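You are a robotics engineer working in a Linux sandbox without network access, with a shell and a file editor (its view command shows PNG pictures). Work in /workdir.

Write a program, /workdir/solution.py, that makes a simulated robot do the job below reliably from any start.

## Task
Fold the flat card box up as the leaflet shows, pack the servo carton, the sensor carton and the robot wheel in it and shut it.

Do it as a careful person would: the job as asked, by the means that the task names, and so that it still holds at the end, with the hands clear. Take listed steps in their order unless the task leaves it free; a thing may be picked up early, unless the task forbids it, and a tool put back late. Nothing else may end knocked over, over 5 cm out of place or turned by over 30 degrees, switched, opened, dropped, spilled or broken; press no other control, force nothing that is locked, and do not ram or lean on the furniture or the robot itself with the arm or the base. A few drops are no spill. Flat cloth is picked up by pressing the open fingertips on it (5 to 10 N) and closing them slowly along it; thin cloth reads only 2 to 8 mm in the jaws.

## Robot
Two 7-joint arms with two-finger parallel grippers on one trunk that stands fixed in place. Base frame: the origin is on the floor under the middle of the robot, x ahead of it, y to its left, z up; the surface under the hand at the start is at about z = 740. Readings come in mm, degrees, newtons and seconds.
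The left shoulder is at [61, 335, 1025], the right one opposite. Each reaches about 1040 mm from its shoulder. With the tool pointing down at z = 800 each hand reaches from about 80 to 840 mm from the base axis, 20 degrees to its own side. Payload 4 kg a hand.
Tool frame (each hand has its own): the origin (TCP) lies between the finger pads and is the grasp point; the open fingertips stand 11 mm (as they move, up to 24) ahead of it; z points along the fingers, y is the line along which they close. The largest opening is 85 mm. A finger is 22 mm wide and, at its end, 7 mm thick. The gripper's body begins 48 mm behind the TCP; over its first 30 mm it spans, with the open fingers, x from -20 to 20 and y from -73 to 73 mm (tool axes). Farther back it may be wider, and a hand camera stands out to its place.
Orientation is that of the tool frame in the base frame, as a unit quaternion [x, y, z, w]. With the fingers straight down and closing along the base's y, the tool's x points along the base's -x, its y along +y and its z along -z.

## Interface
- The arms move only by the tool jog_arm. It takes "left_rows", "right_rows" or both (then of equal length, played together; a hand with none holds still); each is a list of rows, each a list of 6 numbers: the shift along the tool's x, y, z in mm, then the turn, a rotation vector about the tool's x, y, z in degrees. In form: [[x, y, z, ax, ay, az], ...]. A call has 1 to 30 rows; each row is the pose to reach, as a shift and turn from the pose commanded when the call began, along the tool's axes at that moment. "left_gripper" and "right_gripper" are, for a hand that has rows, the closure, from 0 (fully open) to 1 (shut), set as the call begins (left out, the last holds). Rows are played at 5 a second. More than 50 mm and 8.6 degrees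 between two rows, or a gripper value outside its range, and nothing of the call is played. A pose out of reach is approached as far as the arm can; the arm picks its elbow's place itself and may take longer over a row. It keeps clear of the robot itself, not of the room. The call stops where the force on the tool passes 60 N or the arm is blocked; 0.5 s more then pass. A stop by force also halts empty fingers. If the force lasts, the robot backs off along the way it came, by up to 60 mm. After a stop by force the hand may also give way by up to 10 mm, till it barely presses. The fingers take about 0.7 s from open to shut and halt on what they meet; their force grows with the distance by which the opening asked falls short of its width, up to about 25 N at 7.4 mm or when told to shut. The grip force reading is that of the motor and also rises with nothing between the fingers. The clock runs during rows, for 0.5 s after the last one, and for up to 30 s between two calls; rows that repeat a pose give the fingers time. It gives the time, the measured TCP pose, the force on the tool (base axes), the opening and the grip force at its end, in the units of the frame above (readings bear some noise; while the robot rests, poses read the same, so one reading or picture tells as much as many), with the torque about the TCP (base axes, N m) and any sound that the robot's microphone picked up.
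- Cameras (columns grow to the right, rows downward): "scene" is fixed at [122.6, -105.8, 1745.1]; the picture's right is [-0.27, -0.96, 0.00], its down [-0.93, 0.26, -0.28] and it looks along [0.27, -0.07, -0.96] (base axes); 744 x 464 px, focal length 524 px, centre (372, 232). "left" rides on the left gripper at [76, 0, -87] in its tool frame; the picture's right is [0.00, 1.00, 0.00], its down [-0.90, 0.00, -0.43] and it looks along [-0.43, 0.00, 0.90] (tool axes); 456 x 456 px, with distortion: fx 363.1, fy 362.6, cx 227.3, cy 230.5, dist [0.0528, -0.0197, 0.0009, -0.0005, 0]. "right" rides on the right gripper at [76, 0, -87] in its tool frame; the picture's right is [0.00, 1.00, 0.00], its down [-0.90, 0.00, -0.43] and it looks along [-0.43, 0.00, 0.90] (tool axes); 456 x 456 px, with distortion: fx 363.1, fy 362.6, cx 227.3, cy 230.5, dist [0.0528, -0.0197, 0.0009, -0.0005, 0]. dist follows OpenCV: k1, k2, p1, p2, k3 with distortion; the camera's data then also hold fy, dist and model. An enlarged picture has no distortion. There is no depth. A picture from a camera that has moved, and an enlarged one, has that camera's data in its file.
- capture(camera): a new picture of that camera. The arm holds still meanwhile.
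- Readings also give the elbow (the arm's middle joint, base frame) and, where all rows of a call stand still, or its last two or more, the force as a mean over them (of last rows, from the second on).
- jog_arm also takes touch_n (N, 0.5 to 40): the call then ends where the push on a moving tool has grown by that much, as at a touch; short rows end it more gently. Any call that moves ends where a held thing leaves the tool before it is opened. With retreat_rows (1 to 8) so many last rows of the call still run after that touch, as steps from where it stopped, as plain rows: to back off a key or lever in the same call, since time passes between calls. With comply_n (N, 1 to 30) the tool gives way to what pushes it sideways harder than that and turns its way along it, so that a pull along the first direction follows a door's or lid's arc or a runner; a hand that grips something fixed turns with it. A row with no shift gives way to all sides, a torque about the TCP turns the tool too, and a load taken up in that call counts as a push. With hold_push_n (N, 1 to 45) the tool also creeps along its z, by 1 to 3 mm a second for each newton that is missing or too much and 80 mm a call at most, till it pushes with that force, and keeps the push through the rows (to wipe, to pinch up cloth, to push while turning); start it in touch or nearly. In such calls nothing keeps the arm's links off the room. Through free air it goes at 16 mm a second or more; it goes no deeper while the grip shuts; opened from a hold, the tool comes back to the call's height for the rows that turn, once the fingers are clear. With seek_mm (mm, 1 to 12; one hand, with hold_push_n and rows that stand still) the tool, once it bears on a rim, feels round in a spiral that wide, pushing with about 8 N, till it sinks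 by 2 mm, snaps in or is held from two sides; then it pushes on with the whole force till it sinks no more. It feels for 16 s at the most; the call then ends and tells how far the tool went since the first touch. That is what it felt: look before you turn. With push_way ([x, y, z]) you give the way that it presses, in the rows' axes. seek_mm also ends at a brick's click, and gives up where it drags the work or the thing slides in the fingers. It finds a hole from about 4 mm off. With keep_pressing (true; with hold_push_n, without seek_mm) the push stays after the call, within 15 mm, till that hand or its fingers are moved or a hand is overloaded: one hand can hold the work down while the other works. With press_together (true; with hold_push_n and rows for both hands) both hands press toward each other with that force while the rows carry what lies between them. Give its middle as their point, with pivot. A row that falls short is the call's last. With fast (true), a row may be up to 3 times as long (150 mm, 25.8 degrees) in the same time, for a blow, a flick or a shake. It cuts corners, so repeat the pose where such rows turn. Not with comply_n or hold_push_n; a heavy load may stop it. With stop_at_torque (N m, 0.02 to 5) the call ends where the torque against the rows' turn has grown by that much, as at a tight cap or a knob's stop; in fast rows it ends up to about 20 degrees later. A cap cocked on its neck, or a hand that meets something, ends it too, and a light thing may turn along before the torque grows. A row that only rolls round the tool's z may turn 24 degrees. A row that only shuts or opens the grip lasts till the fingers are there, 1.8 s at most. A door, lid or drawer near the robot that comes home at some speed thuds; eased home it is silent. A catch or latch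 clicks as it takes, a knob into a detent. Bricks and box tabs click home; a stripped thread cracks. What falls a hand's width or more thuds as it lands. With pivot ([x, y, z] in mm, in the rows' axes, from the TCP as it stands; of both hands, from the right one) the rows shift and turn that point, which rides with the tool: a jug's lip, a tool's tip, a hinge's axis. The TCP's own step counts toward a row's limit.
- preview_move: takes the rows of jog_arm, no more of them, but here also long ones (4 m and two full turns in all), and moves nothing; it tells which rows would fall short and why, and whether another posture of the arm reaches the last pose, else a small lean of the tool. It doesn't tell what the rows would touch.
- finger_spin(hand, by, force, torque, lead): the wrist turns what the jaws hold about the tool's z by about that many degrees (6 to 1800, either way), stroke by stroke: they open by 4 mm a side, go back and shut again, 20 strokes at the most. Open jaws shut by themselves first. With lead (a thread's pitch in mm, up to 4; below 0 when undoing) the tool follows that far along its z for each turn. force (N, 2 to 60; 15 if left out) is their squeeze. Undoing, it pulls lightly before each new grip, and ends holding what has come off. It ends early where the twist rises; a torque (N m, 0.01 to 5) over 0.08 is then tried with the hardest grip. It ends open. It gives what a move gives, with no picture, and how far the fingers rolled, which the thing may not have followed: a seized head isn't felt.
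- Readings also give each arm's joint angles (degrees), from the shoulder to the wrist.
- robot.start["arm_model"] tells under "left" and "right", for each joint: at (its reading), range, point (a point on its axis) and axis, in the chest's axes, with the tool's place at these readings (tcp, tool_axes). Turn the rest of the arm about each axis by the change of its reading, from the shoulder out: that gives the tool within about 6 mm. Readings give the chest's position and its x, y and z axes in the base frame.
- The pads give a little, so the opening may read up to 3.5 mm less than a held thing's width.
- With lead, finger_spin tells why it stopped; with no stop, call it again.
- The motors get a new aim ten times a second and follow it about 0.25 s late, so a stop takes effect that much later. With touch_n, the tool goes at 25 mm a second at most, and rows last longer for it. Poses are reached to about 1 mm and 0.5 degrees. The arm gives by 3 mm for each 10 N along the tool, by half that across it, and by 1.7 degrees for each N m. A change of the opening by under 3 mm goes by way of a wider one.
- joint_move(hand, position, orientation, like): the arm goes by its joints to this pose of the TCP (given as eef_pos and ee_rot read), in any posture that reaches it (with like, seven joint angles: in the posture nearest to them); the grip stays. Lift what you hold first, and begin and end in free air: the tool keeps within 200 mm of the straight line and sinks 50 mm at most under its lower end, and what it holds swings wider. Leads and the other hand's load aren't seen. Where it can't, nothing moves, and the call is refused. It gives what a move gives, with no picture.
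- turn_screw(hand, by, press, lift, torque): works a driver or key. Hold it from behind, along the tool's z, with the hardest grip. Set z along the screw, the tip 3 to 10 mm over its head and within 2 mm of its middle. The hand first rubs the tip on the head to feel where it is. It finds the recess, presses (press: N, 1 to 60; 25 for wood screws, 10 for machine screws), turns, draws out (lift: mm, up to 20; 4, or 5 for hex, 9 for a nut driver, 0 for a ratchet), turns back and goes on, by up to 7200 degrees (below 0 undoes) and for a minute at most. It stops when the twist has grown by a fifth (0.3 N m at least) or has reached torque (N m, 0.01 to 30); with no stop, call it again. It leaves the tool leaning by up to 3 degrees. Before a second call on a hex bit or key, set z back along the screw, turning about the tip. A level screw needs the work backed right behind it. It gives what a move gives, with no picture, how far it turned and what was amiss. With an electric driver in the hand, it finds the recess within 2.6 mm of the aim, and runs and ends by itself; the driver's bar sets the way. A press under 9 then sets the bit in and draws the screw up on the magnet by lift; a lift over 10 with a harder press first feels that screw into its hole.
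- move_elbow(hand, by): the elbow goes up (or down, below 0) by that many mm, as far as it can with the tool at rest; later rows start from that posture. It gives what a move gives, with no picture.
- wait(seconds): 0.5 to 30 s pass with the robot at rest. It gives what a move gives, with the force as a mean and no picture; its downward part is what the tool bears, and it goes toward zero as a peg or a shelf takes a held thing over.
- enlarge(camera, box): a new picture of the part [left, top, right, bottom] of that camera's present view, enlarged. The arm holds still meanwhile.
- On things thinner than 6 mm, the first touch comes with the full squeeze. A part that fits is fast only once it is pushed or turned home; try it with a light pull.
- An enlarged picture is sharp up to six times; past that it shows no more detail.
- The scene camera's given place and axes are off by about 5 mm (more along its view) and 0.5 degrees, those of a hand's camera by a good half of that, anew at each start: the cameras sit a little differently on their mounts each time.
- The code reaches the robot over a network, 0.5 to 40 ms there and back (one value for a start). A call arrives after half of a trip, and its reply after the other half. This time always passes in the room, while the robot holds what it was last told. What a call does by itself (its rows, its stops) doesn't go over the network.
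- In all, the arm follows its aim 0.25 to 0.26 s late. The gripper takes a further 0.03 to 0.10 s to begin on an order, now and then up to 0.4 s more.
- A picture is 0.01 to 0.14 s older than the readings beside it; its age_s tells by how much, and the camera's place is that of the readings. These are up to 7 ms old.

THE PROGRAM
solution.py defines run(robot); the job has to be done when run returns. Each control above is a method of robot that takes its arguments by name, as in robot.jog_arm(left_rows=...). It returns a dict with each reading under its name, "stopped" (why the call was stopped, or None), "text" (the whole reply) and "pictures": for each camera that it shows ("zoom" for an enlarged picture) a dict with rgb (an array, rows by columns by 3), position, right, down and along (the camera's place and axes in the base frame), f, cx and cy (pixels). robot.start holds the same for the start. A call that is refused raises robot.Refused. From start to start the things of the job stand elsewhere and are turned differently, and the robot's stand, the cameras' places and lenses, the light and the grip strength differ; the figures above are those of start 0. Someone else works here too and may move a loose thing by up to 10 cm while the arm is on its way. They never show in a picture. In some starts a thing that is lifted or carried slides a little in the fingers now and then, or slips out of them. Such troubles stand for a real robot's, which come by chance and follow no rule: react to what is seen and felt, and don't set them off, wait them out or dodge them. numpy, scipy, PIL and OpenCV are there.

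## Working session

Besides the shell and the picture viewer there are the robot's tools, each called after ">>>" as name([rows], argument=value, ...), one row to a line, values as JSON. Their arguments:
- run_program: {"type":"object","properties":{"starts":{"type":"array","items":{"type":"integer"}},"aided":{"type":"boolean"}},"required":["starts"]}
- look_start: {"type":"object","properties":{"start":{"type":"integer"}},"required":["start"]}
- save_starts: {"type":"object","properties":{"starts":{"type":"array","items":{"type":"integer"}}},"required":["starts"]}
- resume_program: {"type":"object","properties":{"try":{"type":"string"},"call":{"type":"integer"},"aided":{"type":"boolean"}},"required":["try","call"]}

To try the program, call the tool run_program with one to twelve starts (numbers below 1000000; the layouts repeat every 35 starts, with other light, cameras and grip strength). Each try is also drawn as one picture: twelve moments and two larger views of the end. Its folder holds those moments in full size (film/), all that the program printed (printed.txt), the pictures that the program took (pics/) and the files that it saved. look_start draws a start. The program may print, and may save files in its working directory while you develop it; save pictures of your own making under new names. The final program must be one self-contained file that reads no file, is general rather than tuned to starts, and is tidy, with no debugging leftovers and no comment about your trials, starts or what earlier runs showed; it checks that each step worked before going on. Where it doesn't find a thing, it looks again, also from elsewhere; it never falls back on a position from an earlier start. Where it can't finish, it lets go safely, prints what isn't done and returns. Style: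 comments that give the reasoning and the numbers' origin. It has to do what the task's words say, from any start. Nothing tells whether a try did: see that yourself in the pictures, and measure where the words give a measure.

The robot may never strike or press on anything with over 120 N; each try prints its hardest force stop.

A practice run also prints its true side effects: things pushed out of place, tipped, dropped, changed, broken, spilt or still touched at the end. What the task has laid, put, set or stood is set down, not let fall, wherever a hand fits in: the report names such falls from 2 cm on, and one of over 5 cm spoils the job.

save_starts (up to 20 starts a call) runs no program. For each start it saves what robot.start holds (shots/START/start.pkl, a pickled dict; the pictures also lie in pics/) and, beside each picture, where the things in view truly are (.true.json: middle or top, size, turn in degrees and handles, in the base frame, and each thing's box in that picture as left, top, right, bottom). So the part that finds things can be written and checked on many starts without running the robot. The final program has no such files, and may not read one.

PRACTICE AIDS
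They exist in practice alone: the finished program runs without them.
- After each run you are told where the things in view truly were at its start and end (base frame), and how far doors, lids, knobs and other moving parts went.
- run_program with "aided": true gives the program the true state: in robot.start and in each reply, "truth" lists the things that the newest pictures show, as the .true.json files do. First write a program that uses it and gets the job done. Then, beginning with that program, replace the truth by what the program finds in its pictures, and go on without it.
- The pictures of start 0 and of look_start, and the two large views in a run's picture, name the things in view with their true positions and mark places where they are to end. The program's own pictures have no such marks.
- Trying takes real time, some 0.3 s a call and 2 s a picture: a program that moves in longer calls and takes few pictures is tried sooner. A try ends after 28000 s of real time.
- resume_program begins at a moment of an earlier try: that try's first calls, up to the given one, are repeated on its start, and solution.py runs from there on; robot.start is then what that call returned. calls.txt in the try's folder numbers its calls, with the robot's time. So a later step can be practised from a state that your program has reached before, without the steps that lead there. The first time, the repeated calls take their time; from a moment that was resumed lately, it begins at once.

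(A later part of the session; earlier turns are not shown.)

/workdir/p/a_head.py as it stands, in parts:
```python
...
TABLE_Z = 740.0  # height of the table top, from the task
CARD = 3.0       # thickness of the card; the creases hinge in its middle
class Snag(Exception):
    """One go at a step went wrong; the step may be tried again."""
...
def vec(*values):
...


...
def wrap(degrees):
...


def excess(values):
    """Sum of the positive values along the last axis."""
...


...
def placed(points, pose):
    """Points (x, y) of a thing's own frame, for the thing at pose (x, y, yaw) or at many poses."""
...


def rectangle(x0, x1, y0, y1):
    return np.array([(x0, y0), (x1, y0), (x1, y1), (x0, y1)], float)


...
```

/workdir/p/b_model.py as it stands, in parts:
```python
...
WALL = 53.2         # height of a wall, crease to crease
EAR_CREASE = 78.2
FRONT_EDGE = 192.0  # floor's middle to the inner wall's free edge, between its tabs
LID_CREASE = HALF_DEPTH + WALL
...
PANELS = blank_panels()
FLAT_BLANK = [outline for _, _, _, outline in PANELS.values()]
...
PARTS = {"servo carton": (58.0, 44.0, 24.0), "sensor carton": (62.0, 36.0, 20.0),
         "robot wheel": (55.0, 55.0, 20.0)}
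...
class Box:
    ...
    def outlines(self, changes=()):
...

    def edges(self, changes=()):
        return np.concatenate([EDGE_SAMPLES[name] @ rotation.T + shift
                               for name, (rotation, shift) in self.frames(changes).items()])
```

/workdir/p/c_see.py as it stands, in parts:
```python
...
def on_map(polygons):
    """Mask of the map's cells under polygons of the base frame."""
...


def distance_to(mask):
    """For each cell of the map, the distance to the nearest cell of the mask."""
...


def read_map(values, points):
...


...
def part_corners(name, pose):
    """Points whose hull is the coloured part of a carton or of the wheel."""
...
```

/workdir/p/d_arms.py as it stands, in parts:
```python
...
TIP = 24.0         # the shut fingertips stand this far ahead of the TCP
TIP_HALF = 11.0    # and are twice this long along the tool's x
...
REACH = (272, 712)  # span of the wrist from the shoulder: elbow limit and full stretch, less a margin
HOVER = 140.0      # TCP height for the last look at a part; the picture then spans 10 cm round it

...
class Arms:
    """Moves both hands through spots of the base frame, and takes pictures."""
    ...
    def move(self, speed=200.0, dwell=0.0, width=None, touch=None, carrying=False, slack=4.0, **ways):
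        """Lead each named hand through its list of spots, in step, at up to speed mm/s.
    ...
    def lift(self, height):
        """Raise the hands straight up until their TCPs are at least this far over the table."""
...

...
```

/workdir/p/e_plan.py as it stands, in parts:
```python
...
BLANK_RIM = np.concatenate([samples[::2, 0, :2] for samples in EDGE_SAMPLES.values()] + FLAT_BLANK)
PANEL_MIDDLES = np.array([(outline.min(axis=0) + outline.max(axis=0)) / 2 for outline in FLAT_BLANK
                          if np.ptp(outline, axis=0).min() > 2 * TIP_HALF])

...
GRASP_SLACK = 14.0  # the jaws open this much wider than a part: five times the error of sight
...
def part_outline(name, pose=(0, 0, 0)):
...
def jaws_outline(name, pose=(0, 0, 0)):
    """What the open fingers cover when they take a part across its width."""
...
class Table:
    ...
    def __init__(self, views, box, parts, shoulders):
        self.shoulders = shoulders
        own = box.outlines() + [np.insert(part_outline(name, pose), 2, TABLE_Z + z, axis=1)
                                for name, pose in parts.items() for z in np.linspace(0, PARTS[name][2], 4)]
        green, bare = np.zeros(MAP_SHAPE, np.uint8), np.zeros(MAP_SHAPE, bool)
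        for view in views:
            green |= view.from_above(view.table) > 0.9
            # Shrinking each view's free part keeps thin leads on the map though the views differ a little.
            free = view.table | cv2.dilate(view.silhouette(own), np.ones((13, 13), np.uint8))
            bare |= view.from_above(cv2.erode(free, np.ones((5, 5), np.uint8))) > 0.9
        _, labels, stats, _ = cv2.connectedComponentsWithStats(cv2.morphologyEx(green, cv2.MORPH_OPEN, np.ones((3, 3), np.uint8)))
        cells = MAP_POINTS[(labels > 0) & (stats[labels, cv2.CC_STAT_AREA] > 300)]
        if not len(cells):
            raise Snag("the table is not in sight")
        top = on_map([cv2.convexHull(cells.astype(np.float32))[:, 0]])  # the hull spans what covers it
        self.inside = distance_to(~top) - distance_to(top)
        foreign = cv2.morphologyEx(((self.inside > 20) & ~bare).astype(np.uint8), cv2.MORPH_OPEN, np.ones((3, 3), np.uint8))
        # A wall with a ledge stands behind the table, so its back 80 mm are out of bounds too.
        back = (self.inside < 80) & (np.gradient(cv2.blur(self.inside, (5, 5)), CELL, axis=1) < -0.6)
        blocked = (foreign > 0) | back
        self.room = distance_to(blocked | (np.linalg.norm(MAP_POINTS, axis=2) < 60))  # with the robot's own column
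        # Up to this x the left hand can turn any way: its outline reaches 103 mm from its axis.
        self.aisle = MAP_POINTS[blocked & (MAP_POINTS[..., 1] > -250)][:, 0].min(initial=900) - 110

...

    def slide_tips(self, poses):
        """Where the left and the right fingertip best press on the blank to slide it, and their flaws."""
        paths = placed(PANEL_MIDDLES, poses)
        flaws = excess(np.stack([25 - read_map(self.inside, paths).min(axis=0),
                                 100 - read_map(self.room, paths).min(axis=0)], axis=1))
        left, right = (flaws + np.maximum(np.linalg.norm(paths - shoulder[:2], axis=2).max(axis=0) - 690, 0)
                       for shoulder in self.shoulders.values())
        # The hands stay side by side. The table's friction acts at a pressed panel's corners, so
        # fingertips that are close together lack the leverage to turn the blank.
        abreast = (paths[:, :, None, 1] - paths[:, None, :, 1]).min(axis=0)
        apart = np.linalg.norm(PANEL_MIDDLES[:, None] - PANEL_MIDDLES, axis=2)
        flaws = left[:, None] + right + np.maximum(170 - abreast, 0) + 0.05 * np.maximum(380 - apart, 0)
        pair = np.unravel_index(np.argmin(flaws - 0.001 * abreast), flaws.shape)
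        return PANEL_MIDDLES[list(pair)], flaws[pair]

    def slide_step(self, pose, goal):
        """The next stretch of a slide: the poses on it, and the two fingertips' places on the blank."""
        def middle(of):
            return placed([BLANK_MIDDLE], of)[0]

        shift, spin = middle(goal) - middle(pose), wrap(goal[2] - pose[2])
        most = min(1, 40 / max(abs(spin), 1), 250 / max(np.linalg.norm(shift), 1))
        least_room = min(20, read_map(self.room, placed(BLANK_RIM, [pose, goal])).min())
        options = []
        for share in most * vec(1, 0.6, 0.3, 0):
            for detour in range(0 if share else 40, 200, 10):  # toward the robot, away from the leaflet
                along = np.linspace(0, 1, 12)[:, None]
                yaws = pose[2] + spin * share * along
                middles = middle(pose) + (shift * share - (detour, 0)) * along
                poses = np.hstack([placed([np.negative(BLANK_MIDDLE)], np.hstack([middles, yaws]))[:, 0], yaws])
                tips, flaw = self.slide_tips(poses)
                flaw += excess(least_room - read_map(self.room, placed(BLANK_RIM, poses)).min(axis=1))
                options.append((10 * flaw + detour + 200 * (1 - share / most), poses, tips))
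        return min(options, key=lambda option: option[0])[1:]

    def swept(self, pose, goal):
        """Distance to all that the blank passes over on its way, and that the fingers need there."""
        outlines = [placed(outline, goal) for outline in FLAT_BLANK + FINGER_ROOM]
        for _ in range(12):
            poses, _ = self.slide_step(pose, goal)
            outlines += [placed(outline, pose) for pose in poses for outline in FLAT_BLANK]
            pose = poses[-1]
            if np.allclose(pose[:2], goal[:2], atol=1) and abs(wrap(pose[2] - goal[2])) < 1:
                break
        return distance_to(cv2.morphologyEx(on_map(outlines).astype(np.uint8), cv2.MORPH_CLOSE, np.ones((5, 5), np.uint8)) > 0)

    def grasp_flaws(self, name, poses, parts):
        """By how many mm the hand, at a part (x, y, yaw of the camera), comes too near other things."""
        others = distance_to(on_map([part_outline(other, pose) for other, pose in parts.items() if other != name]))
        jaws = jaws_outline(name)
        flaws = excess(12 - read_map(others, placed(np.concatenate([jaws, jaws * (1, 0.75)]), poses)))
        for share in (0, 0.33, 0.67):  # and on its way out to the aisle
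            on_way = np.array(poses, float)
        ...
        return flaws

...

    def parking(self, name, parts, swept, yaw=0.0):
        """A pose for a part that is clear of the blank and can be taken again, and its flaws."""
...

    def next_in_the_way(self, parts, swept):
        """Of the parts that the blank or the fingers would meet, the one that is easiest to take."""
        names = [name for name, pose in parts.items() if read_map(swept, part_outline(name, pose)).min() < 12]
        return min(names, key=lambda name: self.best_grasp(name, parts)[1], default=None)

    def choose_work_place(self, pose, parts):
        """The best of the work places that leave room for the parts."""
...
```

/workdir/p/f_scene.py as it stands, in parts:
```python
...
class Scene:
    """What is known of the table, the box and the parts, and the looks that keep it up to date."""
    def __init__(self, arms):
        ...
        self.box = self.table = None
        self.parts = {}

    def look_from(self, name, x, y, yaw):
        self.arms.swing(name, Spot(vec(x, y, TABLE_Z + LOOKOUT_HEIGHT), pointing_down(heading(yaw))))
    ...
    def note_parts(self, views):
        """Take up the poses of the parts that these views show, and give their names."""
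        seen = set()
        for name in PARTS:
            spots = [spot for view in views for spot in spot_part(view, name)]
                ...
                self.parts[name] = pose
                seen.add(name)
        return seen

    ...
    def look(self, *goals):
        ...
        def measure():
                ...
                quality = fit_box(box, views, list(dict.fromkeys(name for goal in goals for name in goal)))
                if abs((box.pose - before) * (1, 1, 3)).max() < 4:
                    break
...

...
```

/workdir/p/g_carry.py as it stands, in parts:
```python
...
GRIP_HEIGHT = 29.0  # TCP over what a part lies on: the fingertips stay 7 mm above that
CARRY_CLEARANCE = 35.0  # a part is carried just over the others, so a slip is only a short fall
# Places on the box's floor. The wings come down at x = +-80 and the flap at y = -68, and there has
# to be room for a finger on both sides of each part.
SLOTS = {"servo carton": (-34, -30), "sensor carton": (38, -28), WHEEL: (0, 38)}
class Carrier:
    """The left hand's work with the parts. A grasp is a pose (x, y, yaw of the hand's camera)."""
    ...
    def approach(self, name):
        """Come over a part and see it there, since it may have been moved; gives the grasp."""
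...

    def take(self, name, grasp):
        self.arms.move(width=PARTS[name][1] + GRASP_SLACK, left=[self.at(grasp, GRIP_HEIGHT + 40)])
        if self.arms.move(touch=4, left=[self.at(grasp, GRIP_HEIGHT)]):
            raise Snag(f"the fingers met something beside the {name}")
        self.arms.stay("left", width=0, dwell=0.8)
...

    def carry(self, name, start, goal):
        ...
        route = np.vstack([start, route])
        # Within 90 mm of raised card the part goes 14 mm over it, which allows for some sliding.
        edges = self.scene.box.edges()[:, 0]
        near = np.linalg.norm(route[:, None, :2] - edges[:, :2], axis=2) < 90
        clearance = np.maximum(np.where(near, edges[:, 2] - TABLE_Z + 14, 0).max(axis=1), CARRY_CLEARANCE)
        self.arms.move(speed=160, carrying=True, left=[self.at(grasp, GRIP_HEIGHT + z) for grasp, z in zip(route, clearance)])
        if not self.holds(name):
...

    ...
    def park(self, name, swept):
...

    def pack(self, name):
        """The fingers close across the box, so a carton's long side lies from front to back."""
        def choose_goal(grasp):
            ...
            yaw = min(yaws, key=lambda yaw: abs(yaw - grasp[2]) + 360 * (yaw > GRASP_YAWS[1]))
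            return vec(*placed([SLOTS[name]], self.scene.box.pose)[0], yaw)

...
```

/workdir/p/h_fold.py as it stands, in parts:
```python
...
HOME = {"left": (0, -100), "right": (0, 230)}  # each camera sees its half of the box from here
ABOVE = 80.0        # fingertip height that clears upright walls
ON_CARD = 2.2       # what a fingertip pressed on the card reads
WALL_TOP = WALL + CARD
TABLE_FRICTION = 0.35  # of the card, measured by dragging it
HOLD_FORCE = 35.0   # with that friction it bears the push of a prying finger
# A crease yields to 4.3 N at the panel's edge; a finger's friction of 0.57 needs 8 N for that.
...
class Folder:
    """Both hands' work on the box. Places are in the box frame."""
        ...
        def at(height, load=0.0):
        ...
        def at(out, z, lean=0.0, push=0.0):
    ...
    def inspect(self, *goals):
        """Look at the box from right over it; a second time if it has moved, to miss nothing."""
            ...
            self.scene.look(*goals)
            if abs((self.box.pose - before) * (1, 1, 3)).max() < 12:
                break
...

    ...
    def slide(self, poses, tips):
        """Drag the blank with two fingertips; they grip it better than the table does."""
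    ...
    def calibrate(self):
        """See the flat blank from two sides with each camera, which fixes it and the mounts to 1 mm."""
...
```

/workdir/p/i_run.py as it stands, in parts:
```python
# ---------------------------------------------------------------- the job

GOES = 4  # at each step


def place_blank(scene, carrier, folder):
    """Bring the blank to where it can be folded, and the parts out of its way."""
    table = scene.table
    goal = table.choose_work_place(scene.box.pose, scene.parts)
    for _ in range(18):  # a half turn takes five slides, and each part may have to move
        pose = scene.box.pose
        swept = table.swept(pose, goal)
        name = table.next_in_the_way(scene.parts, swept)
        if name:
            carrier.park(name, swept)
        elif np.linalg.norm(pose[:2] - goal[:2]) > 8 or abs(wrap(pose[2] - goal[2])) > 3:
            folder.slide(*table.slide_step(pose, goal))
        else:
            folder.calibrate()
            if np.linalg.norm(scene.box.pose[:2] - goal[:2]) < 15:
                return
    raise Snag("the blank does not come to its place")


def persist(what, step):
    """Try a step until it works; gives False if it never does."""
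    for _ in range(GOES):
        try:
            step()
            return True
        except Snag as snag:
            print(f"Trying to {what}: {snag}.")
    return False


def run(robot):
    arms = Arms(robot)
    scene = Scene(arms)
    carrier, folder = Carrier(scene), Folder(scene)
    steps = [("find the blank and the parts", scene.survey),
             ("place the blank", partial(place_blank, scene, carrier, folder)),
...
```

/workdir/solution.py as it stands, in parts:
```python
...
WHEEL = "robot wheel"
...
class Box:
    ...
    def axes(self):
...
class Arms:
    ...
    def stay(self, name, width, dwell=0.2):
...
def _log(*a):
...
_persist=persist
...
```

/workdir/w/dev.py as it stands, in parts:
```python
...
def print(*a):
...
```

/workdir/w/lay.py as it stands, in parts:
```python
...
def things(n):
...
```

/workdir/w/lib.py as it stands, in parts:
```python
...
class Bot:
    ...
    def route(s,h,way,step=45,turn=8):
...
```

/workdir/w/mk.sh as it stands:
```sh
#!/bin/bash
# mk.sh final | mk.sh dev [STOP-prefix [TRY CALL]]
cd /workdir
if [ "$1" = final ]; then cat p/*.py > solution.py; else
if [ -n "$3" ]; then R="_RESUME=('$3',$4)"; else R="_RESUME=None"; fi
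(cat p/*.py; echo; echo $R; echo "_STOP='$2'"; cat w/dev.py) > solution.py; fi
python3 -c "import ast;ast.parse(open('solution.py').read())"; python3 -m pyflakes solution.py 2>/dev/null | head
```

```bash
cd /workdir
cat w/sub.py; cat w/x1.py | head -30; cat w/ld.py; grep -h -o "box\[[^]]*\]" runs/04[79]*/log.txt | tr -d 'box[]' | awk '{d=sqrt($1*$1+$2*$2); if(d>15) print}' | head -20; grep -n "#####" -A1 runs/049_start22/log.txt | grep -v "^--" | cut -c1-60 | paste - - 
```

```text
def sub(f,a,b):
    f='/workdir/p/'+[x for x in __import__('os').listdir('/workdir/p') if x.startswith(f)][0]
    s=open(f).read(); assert s.count(a)==1,(f,s.count(a),a); open(f,'w').write(s.replace(a,b))
def _sw(self,name,camera,pending):
    sx=1
    def at(angle, z=22.0, r=38):
        c, s = heading(angle)
        along, normal = vec(-sx * s, camera[1] * c), vec(sx * c, camera[1] * s)
        finger = CARD / 2 + FINGER_THICKNESS * abs(c) + TIP_HALF * abs(s)
        return self.tip(*(vec(sx * (HALF_WIDTH + CARD / 2), camera[1] * EAR_CREASE) + r * along + finger * normal), z, camera)
    self.lead(name, at(-70, ABOVE), at(-70), speed=125)
    for a in (-40,-25,-15,-8,0,7,15,25,35):
        self.lead(name,at(a),speed=60)
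        _log('   ANG',a,[round(_ang()[k],1) for k in('near side','near back ear','back wall','lid')])
    raise SystemExit
Folder.sweep_ears=_sw
import sys,pickle,glob
exec(''.join(open(f).read() for f in sorted(glob.glob('/workdir/p/*.py'))))
np.set_printoptions(precision=1,suppress=True,linewidth=200)
def tape(run): return pickle.load(open(glob.glob(f'/workdir/runs/{run}*/tape.pkl')[0],'rb'))
def pic(log,n):
    k=log[n-1][1]['camera']; return log[n-1][2]['pictures'][k],k
def view(log,n): p,c=pic(log,n); return View(p,c,np.zeros(6))
def show(log,ns,f='/workdir/w/m.png',cols=4,masks=False):
    ims=[]
    for n in ns:
        im=np.ascontiguousarray(pic(log,n)[0]['rgb'][...,::-1]).copy(); cv2.putText(im,str(n),(5,20),0,0.6,(0,0,255),2); ims.append(im)
        if masks:
            v=view(log,n); m=np.zeros_like(im); m[v.table]=(60,110,60); m[v.card]=(70,130,160)
            for k,c in zip(PARTS,((255,80,0),(0,0,255),(0,255,255))): m[v.tints[k]>.2]=np.array(c)//2; m[v.tints[k]>1]=c
            ims.append(m)
    cols=min(cols,len(ims))
    while len(ims)%cols: ims.append(ims[0]*0)
    cv2.imwrite(f,np.vstack([np.hstack(ims[i:i+cols]) for i in range(0,len(ims),cols)]))
-16.3 -31.4   2.1
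-19.1 -27.3   4.1
-19.1 -27.3   4.1
-11.8 -21.6  -0.9
-11.8 -21.6  -0.9
-10.9 -22.7  -0.9
-10.9 -22.7  -0.9
-10.9 -22.7  -0.9
-10.9 -22.7  -0.9
-10.9 -22.7  -0.9
-10.9 -22.7  -0.9
-16.7 -19.4  -2.9
-23.7 -19.   -4.9
-25.7 -18.9  -4.9
-25.7 -18.9  -4.9
-25.7 -18.9  -4.9
-25.7 -18.9  -4.9
-25.7 -18.9  -4.9
-21.7 -30.3   1.4
-30.9 -25.5   5.4
1:##### find the blank and the parts	2-#1 t3 swing<look_from R[ 329.8 -299.6  385.9] F[ 0.3 -0.1 
11:##### place the blank	12-#13 t44 withdraw<approach L[  59.1 -247.5  230.6] F[-0.1 
93:##### fold the sides up	94-#100 t180 hover<stand_by L[  0.2 -99.8 230.2] F[ 0.  0. -
134:##### fold the ears in	135-#141 t274 hover<stand_by L[  0.3 -99.9 230. ] F[ 0.2  0.
178:##### square the sides	179-#185 t363 hover<stand_by L[  -0.7 -100.3  229.5] F[-0.1 
196:##### roll the front wall over	197-#203 t389 hover<stand_by L[ -0.6 -99.1 230.3] F[ 0.1  0.
222:##### lock the inner wall	223-#229 t436 hover<stand_by L[  -0.1 -100.2  229.7] F[-0.3 
248:##### raise the back wall	249-#255 t483 hover<stand_by L[  -0.4 -100.2  229.6] F[ 0.3 
265:##### fold the wings in	266-#272 t511 hover<stand_by L[  -0.7 -100.2  229.4] F[-0.1 
308:##### fold the flap in	309-#315 t626 hover<stand_by L[  -0.4 -100.   229.9] F[ 0.1 
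332:##### set the tray on its floor	333-#339 t666 hover<stand_by L[  0.3 -99.8 229.9] F[ 0.1  0.
340:##### pack the servo carton	341-#347 t675 withdraw<approach L[ -0.5 -99.5 230.7] F[ 0.3 
356:##### pack the sensor carton	357-#362 t709 withdraw<approach L[-31.8 -30.  227.9] F[-0.  
372:##### pack the robot wheel	373-#377 t735 withdraw<approach L[ 38.2 -30.8 231.7] F[ 0.2 
388:##### shut the lid	389-#392 t759 hover<stand_by L[ -3.  -95.3 234.2] F[-0.1 -0.
413:##### take the hands away	414-!!! The box is folded, packed and shut.
```

```bash
cd /workdir; cp -r p w/p_ctx6; cat > w/e.py <<'E'
import sys; sys.path.insert(0,'w'); from sub import sub
sub('b','''    def edges(self, changes=()):''','''    def raised(self):
        """The outlines of the panels that do not lie on the table, by name."""
        return {name: outline for name, outline in zip(PANELS, self.outlines()) if outline[:, 2].max() > TABLE_Z + 10}

    def edges(self, changes=()):''')
sub('a','''def rectangle(x0''','''def gap(pose, other):
    """How far apart two poses of the box are; a degree moves its ends by about 3 mm."""
    return max(np.linalg.norm(pose[:2] - other[:2]), 3 * abs(wrap(pose[2] - other[2])))


def rectangle(x0''')
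sub('f','if abs((box.pose - before) * (1, 1, 3)).max() < 4:','if gap(box.pose, before) < 4:')
sub('h','if abs((self.box.pose - before) * (1, 1, 3)).max() < 12:','if gap(self.box.pose, before) < 12:')
sub('e','if np.allclose(pose[:2], goal[:2], atol=1) and abs(wrap(pose[2] - goal[2])) < 1:','if gap(pose, goal) < 2:')
sub('e','''PANEL_MIDDLES = np.array([(outline.min(axis=0) + outline.max(axis=0)) / 2 for outline in FLAT_BLANK
                          if np.ptp(outline, axis=0).min() > 2 * TIP_HALF])''','''PANEL_MIDDLES = {name: (outline.min(axis=0) + outline.max(axis=0)) / 2 for name, outline in zip(PANELS, FLAT_BLANK)
                 if np.ptp(outline, axis=0).min() > 2 * TIP_HALF}''')
sub('e','self.shoulders = shoulders','self.box, self.shoulders = box, shoulders')
sub('e','''    def slide_tips(self, poses):
        """Where the left and the right fingertip best press on the blank to slide it, and their flaws."""
        paths = placed(PANEL_MIDDLES, poses)''','''    def slide_tips(self, poses, places):
        """At which of these places the left and the right fingertip best press to slide the blank, and their flaws."""
        paths = placed(places, poses)''')
sub('e','apart = np.linalg.norm(PANEL_MIDDLES[:, None] - PANEL_MIDDLES, axis=2)','apart = np.linalg.norm(places[:, None] - places, axis=2)')
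sub('e','return PANEL_MIDDLES[list(pair)], flaws[pair]','return places[list(pair)], flaws[pair]')
sub('e','''        options = []
        for share in most''','''        raised = self.box.raised()
        places = np.array([place for name, place in PANEL_MIDDLES.items() if name not in raised or name == "floor"])
        options = []
        for share in most''')
sub('e','self.slide_tips(poses)\n','self.slide_tips(poses, places)\n')
sub('e','''    def grasp_flaws(self, name, poses, parts):
        """By how many mm the hand, at a part (x, y, yaw of the camera), comes too near other things."""
        others = distance_to(on_map([part_outline(other, pose) for other, pose in parts.items() if other != name]))
        jaws = jaws_outline(name)
        flaws = excess(12 - read_map(others, placed(np.concatenate([jaws, jaws * (1, 0.75)]), poses)))''','''    def beside(self, name, parts):
        """Distance to what stands round a part: the other parts and raised card."""
        others = [part_outline(other, pose) for other, pose in parts.items() if other != name]
        return distance_to(on_map([*others, *self.box.raised().values()]))

    def grasp_flaws(self, name, poses, parts):
        """By how many mm the hand, at a part (x, y, yaw of the camera), comes too near other things."""
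        jaws = jaws_outline(name)
        flaws = excess(12 - read_map(self.beside(name, parts), placed(np.concatenate([jaws, jaws * (1, 0.75)]), poses)))''')
sub('e','''    def parking(self, name''','''    def freer_grasp(self, name, grasp, parts):
        """A grasp close by to which the part can be dragged, and which has room for the fingers."""
        shifts = np.stack(np.meshgrid(np.arange(-48, 49, 4.0), np.arange(-48, 49, 4.0), 0), -1).reshape(-1, 3)
        clear = np.minimum(self.beside(name, parts), self.inside)
        flaws = self.grasp_flaws(name, grasp + shifts, parts) + 0.1 * np.linalg.norm(shifts, axis=1)
        for share in (0.33, 0.67, 1):
            flaws += excess(12 - read_map(clear, placed(part_outline(name), grasp + share * shifts)))
        return grasp + shifts[np.argmin(flaws)]

    def parking(self, name''')
sub('e','''    def next_in_the_way(self, parts, swept):''','''    def next_in_the_way(self, parts, swept, margin=12):''')
sub('e','part_outline(name, pose)).min() < 12]','part_outline(name, pose)).min() < margin]')

sub('f','''        self.parts = {}
''','''        self.parts = {}
        self.in_sight = set()  # the parts that the latest look has shown
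''')
sub('f','''        seen = set()
        for name in PARTS:''','''        self.in_sight = set()
        for name in PARTS:''')
sub('f','''                seen.add(name)
        return seen''','''                self.in_sight.add(name)
        return self.in_sight''')

sub('g','''CARRY_CLEARANCE = 35.0  # a part is carried just over the others, so a slip is only a short fall
''','''SAG = 20.0  # a part can slide down this far before it leaves the fingers
''')
sub('g','''    def take(self, name, grasp):
        self.arms.move(width=PARTS[name][1] + GRASP_SLACK, left=[self.at(grasp, GRIP_HEIGHT + 40)])
        if self.arms.move(touch=4, left=[self.at(grasp, GRIP_HEIGHT)]):
            raise''','''    def draw_out(self, name, grasp):
        """Drag a part by its top, with one fingertip, away from what stands beside it."""
        goal = self.scene.table.freer_grasp(name, grasp, self.scene.parts)
        self.arms.lift(HOVER)
        self.arms.move(width=0, dwell=0.4, left=[self.at(grasp, TIP + ABOVE)])
        if self.arms.move(touch=2, left=[self.at(grasp, TIP + 15)]):
            height = self.hand.pose[0][2] - TABLE_Z
            self.arms.move(speed=25, left=[self.at(place, height)._replace(load=vec(0, 0, 5)) for place in (grasp, goal)])
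        self.arms.lift(HOVER)

    def take(self, name, grasp):
        self.arms.move(width=PARTS[name][1] + GRASP_SLACK, left=[self.at(grasp, GRIP_HEIGHT + WALL_TOP)])
        if self.arms.move(touch=4, left=[self.at(grasp, GRIP_HEIGHT)]):
            self.draw_out(name, grasp)
            raise''')
sub('g','''        # Within 90 mm of raised card the part goes 14 mm over it, which allows for some sliding.
        edges = self.scene.box.edges()[:, 0]
        near = np.linalg.norm(route[:, None, :2] - edges[:, :2], axis=2) < 90
        clearance = np.maximum(np.where(near, edges[:, 2] - TABLE_Z + 14, 0).max(axis=1), CARRY_CLEARANCE)
''','''        # The part goes just over whatever is within 90 mm of it, so that a slip is only a short fall.
        tops = np.concatenate([self.scene.box.edges()[:, 0]]
                              + [part_corners(other, pose) for other, pose in self.scene.parts.items() if other != name])
        near = np.linalg.norm(route[:, None, :2] - tops[:, :2], axis=2) < 90
        clearance = SAG + np.where(near, tops[:, 2] - TABLE_Z, CARD).max(axis=1)
''')
sub('g','''    def pack(self, name):''','''    def slot(self, name):
        return placed([SLOTS[name]], self.scene.box.pose)[0]

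    def unpacked(self):
        """The parts that are not in their slots, the nearest first: those may be in another's."""
        distances = {name: np.linalg.norm(pose[:2] - self.slot(name)) for name, pose in self.scene.parts.items()}
        return sorted((name for name in PARTS if distances[name] > 12), key=distances.get)

    def pack(self, name):''')
sub('g','vec(*placed([SLOTS[name]], self.scene.box.pose)[0], yaw)','vec(*self.slot(name), yaw)')
sub('h','''ABOVE = 80.0        # fingertip height that clears upright walls
''','')
sub('h','''WALL_TOP = WALL + CARD
''','')
sub('b','''EAR_CREASE = 78.2
''','''WALL_TOP = WALL + CARD
EAR_CREASE = 78.2
''')
sub('d','''HOVER = 140.0 ''','''ABOVE = 80.0       # fingertip height that clears upright walls
HOVER = 140.0 ''')
open('p/i_run.py','w').write('''# ---------------------------------------------------------------- the job

GOES = 5  # at each step


def persist(what, step):
    """Try a step until it works; gives False if it never does."""
    for _ in range(GOES):
        try:
            step()
            return True
        except Snag as snag:
            print(f"Trying to {what}: {snag}.")
    return False


class Job:
    """The steps in their order, and what has to be put right between them."""

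    def __init__(self, arms):
        self.scene = Scene(arms)
        self.carrier, self.folder = Carrier(self.scene), Folder(self.scene)
        self.work_place = None

    def arrange(self, goal, margin):
        """Slide the box to the goal, and set aside each part that is within margin of its way."""
        scene, table = self.scene, self.scene.table
        for _ in range(18):  # a half turn takes five slides, and each part may have to move
            pose = scene.box.pose
            swept = table.swept(pose, goal)
            name = table.next_in_the_way(scene.parts, swept, margin)
            if name:
                self.carrier.park(name, swept)
            elif gap(pose, goal) > 8:
                self.folder.slide(*table.slide_step(pose, goal))
            else:
                return
        raise Snag("the box does not come to its place")

    def place_blank(self):
        self.work_place = self.scene.table.choose_work_place(self.scene.box.pose, self.scene.parts)
        self.arrange(self.work_place, 12)
        self.folder.calibrate()

    def make_room(self):
        """Put right what someone has moved. The box can be slid only while floor and lid lie flat."""
        box = self.scene.box
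        if gap(box.pose, self.work_place) > 25 and not box.raised().keys() & {"floor", "lid"}:
            self.arrange(self.work_place, 12)
        else:
            self.arrange(box.pose, 2)

    def fold(self, step):
        try:
            self.make_room()
        except Snag as snag:  # the step may work all the same
            print(f"Trying to make room: {snag}.")
        step()

    def pack(self):
        """Pack the parts one by one, looking at the box and at all of them in between."""
        for _ in range(2 * len(PARTS)):
            self.folder.inspect()
            if not self.carrier.unpacked():
                for name in PARTS.keys() - self.scene.in_sight:
                    self.carrier.approach(name)
            if not self.carrier.unpacked():
                return
            self.carrier.pack(self.carrier.unpacked()[0])
        raise Snag("the parts do not stay in the box")

    def steps(self):
        folder = self.folder
        leaflet = [("fold the sides up", folder.fold_sides),
                   ("fold the ears in", folder.fold_ears),
                   ("square the sides", folder.square_sides),
                   ("roll the front wall over", folder.roll_front),
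                   ("lock the inner wall", folder.lock_front),
                   ("raise the back wall", folder.raise_back),
                   ("fold the wings in", folder.fold_wings),
                   ("fold the flap in", folder.fold_flap)]
        return [("find the blank and the parts", self.scene.survey),
                ("place the blank", self.place_blank),
                *[(what, partial(self.fold, step)) for what, step in leaflet],
                ("set the tray on its floor", folder.lower_tray),
                ("pack the parts", self.pack),
                ("shut the lid", folder.shut_lid)]


def run(robot):
    arms = Arms(robot)
    steps = Job(arms).steps()
    while steps and persist(*steps[0]):
        steps.pop(0)
    persist("take the hands away", partial(arms.lift, HOVER))
    print("Not done: " + "; ".join(what for what, _ in steps) + "." if steps else "The box is folded, packed and shut.")
''')
E
python3 w/e.py; cat w/replay.py; w/mk.sh dev; time python3 w/replay.py 049_start22 2>&1 | tail
```

```text
# replay RUN: run the present code offline against a tape, until the calls differ; writes looks.pkl beside it (if missing) and /tmp/rp/log.txt
import sys,os,glob,pickle,shutil
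run_=os.path.basename(glob.glob(f'/workdir/runs/{sys.argv[1]}*')[0]); os.makedirs('/tmp/rp/'+run_,exist_ok=True); os.chdir('/tmp/rp/'+run_)
exec(''.join(open(f).read() for f in sorted(glob.glob('/workdir/p/*.py')))+"\n_RESUME=None\n_STOP=''\n"+open('/workdir/w/dev.py').read())
class Fake:
    class Refused(Exception): pass
    def __init__(s): s.start,s.log=pickle.load(open(f'/workdir/runs/{run_}/tape.pkl','rb')); s.i=0
    def __getattr__(s,name):
        def f(**k):
            if s.i>=len(s.log) or s.log[s.i][0]!=name: _bi.print('diverged at',s.i+1); raise SystemExit
            r=s.log[s.i][2]; s.i+=1
            if not isinstance(r,dict): raise s.Refused(r)
            return r
        return f
run(Fake())
if not os.path.exists(f'/workdir/runs/{run_}/looks.pkl'): shutil.copy('looks.pkl',f'/workdir/runs/{run_}/')
diverged at 348
real	0m7.016s
user	0m6.855s
sys	0m0.295s
```

```bash
cd /workdir; cat > w/x1.py <<'E'
_carry=Carrier.carry; _DROP=[None]
def _c(self,name,start,goal):
    if _DROP[0] is None: return _carry(self,name,start,goal)
    x,y,dy=_DROP[0]; _DROP[0]=None
    _carry(self,name,start,vec(*placed([(x,y)],self.scene.box.pose)[0],goal[2]+dy))
    self.arms.stay('left',width=PARTS[name][1]+8,dwell=1.0); self.arms.stay('left',width=0,dwell=0.6)
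    t=_S['truth'][name]; b=self.scene.box
    print('DROPPED',name,(x,y),'->',b.axes.T@(np.array(t['centre'])-b.origin),{k:v for k,v in t.items() if k in('yaw','tilt','size')})
    raise Snag('the held thing left the tool')
Carrier.carry=_c
def _pk2(self):
    self.folder.inspect(); home=dict(self.scene.parts)
    for name,drop in _PLAN:
        _DROP[0]=drop
        ok=_persist('pack '+name,lambda:(self.folder.inspect(),_log('IN SIGHT',self.scene.in_sight),self.carrier.pack(name)))
        print('RESULT',name,drop,ok)
        if ok: _persist('unpack',lambda:self.carrier.park(name,self.scene.table.swept(self.scene.box.pose,self.scene.box.pose)))
    raise SystemExit
Job.pack=_pk2
_PLAN=[('servo carton',(-62,-25,0)),('sensor carton',(-112,-40,20)),(WHEEL,(-58,-44,0)),('servo carton',(-80,-40,20)),('sensor carton',(-40,-66,30)),(WHEEL,(-95,-30,0))]
E
w/mk.sh dev "" 049_start22 346; cat w/x1.py >> solution.py
```

```text
(no output)
```

>>> resume_program(try="049_start22", call=346, aided=true)

```text
start 22: the program ran to its end; ended at 2513 s after 890 calls; force stops 0; side effects: kit servo was dropped, not set down; servo carton was let fall 7 cm into its place; picture: runs/050_start22/film.png
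truly, at the start (base frame, mm): flat card box middle [452.0, -126.0, 741.0], turned 167.0 degrees; servo carton middle [305.0, 106.0, 752.0], turned 62.0 degrees; flat card box inside top [451.0, -128.0, 743.0], turned 167.0 degrees; sensor carton middle [278.0, 208.0, 750.0], turned 4.0 degrees; robot wheel middle [458.0, 138.0, 750.0], turned 76.0 degrees; flat card box back wall middle [428.0, -232.0, 741.0], turned to -0.0 degrees (shut 90.0, open 0.0); flat card box right side middle [336.0, -100.0, 741.0], turned to 0.0 degrees (shut 90.0, open 0.0); flat card box right back ear middle [313.0, -205.0, 741.0], turned to 0.0 degrees (shut 90.0, open 0.0); flat card box left side middle [567.0, -152.0, 741.0], turned to 0.0 degrees (shut 90.0, open 0.0); flat card box left back ear middle [543.0, -257.0, 741.0], turned to 0.0 degrees (shut 90.0, open 0.0); box leaflet middle [701.0, -165.0, 873.0], turned -99.0 degrees; flat card box front wall middle [475.0, -20.0, 741.0], turned to -0.0 degrees (shut 90.0, open 0.0); flat card box lid middle [405.0, -332.0, 741.0], turned to 0.0 degrees (shut 90.0, open 0.0); flat card box wall top middle [482.0, 9.0, 741.0], turned to -0.0 degrees (shut 90.0, open 0.0); flat card box right front ear middle [360.0, 5.0, 741.0], turned to -0.0 degrees (shut 90.0, open 0.0); flat card box right lid wing middle [300.0, -312.0, 741.0], turned to 0.0 degrees (shut 90.0, open 0.0)
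truly, at the end (base frame, mm): flat card box middle [639.0, 158.0, 741.0], turned 168.0 degrees; servo carton middle [707.0, 171.0, 755.0], turned 77.0 degrees; flat card box inside top [639.0, 157.0, 743.0], turned 168.0 degrees; sensor carton middle [618.0, 202.0, 761.0], turned -32.0 degrees; robot wheel middle [679.0, 188.0, 771.0], turned -118.0 degrees; flat card box lid flap middle [587.0, -93.0, 867.0], turned to 67.9 degrees (shut 90.0, open 0.0); flat card box lid middle [600.0, -31.0, 807.0], turned to -1.7 degrees (shut 90.0, open 0.0); flat card box left lid wing middle [683.0, -41.0, 826.0], turned to 100.0 degrees (shut 90.0, open 0.0); flat card box right lid wing middle [520.0, -7.0, 826.0], turned to 99.9 degrees (shut 90.0, open 0.0); box leaflet middle [738.0, -174.0, 873.0], turned -108.0 degrees; flat card box right side middle [550.0, 177.0, 768.0], turned to 90.6 degrees (shut 90.0, open 0.0); flat card box right back ear middle [563.0, 94.0, 768.0], turned to 88.8 degrees (shut 90.0, open 0.0); flat card box back wall middle [618.0, 56.0, 755.0], turned to 31.5 degrees (shut 90.0, open 0.0); flat card box left back ear middle [684.0, 69.0, 768.0], turned to 89.2 degrees (shut 90.0, open 0.0); flat card box right front ear middle [594.0, 248.0, 768.0], turned to 89.6 degrees (shut 90.0, open 0.0); flat card box wall top middle [655.0, 235.0, 794.0], turned to 91.7 degrees (shut 90.0, open 0.0)
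truly, parts that move: flat card box back wall turns from 90 (shut) to 0 (open) degrees: -0 at the start, -0.8 to 91.2 on the way, 31.5 at the end; flat card box right side turns from 90 (shut) to 0 (open) degrees: 0 at the start, 0 to 159.2 on the way, 90.6 at the end; flat card box right back ear turns from 90 (shut) to 0 (open) degrees: 0 at the start, -72.6 to 164.2 on the way, 88.8 at the end; flat card box left side turns from 90 (shut) to 0 (open) degrees: 0 at the start, 0 to 156.2 on the way, 89.3 at the end; flat card box left back ear turns from 90 (shut) to 0 (open) degrees: 0 at the start, -62.4 to 164.7 on the way, 89.2 at the end; flat card box front wall turns from 90 (shut) to 0 (open) degrees: -0 at the start, -0.1 to 90.5 on the way, 89.5 at the end; flat card box lid turns from 90 (shut) to 0 (open) degrees: 0 at the start, -1.8 to 1.1 on the way, -1.7 at the end; flat card box wall top turns from 90 (shut) to 0 (open) degrees: -0 at the start, -0.2 to 98.2 on the way, 91.7 at the end
: the fingers met something beside the sensor carton.
#542 t945 Trying to unpack: the fingers met something beside the sensor carton.
#558 t965 Trying to unpack: the fingers met something beside the sensor carton.
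#574 t985 Trying to unpack: the fingers met something beside the sensor carton.
#590 t1005 Trying to unpack: the fingers met something beside the sensor carton.
#605 t1025 DROPPED robot wheel (-58, -44) -> [-57.2 -44.5  37. ] {'size': [55.0, 55.0, 20.0], 'yaw': -135.0, 'tilt': 0}
#610 t1030 Trying to pack robot wheel: the held thing left the tool.
#634 t1070 RESULT robot wheel (-58, -44, 0) True
#649 t1096 Trying to unpack: the robot wheel does not lie where it should.
#665 t1115 Trying to unpack: the fingers met something beside the robot wheel.
#681 t1135 Trying to unpack: the fingers met something beside the robot wheel.
#697 t1154 Trying to unpack: the fingers met something beside the robot wheel.
#713 t1172 Trying to unpack: the fingers met something beside the robot wheel.
#750 t1253 Trying to pack servo carton: the servo carton is not in sight.
#783 t1338 Trying to pack servo carton: the servo carton is not in sight.
#816 t1420 Trying to pack servo carton: the servo carton is not in sight.
#849 t1503 Trying to pack servo carton: the servo carton is not in sight.
#882 t1585 Trying to pack servo carton: the servo carton is not in sight.
#882 t1585 RESULT servo carton (-80, -40, 20) False
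#903 t1629 Trying to pack sensor carton: the fingers met something beside the sensor carton.
#918 t1654 DROPPED sensor carton (-40, -66) -> [-39.1 -64.4  64. ] {'size': [62.0, 36.0, 20.0], 'yaw': -67.0, 'tilt': 168}
#923 t1660 Trying to pack sensor carton: the held thing left the tool.
#958 t1763 Trying to pack sensor carton: the sensor carton is not where it was seen.
#993 t1880 Trying to pack sensor carton: the sensor carton is not where it was seen.
#1028 t1997 Trying to pack sensor carton: the sensor carton is not where it was seen.
#1028 t1997 RESULT sensor carton (-40, -66, 30) False
#1074 t2099 Trying to pack robot wheel: the fingers met something beside the robot wheel.
#1104 t2149 Trying to pack robot wheel: the fingers met something beside the robot wheel.
#1148 t2277 Trying to pack robot wheel: the robot wheel is not where it was seen.
#1192 t2394 Trying to pack robot wheel: the robot wheel is not where it was seen.
#1236 t2513 Trying to pack robot wheel: the robot wheel is not where it was seen.
#1236 t2513 RESULT robot wheel (-95, -30, 0) False
```

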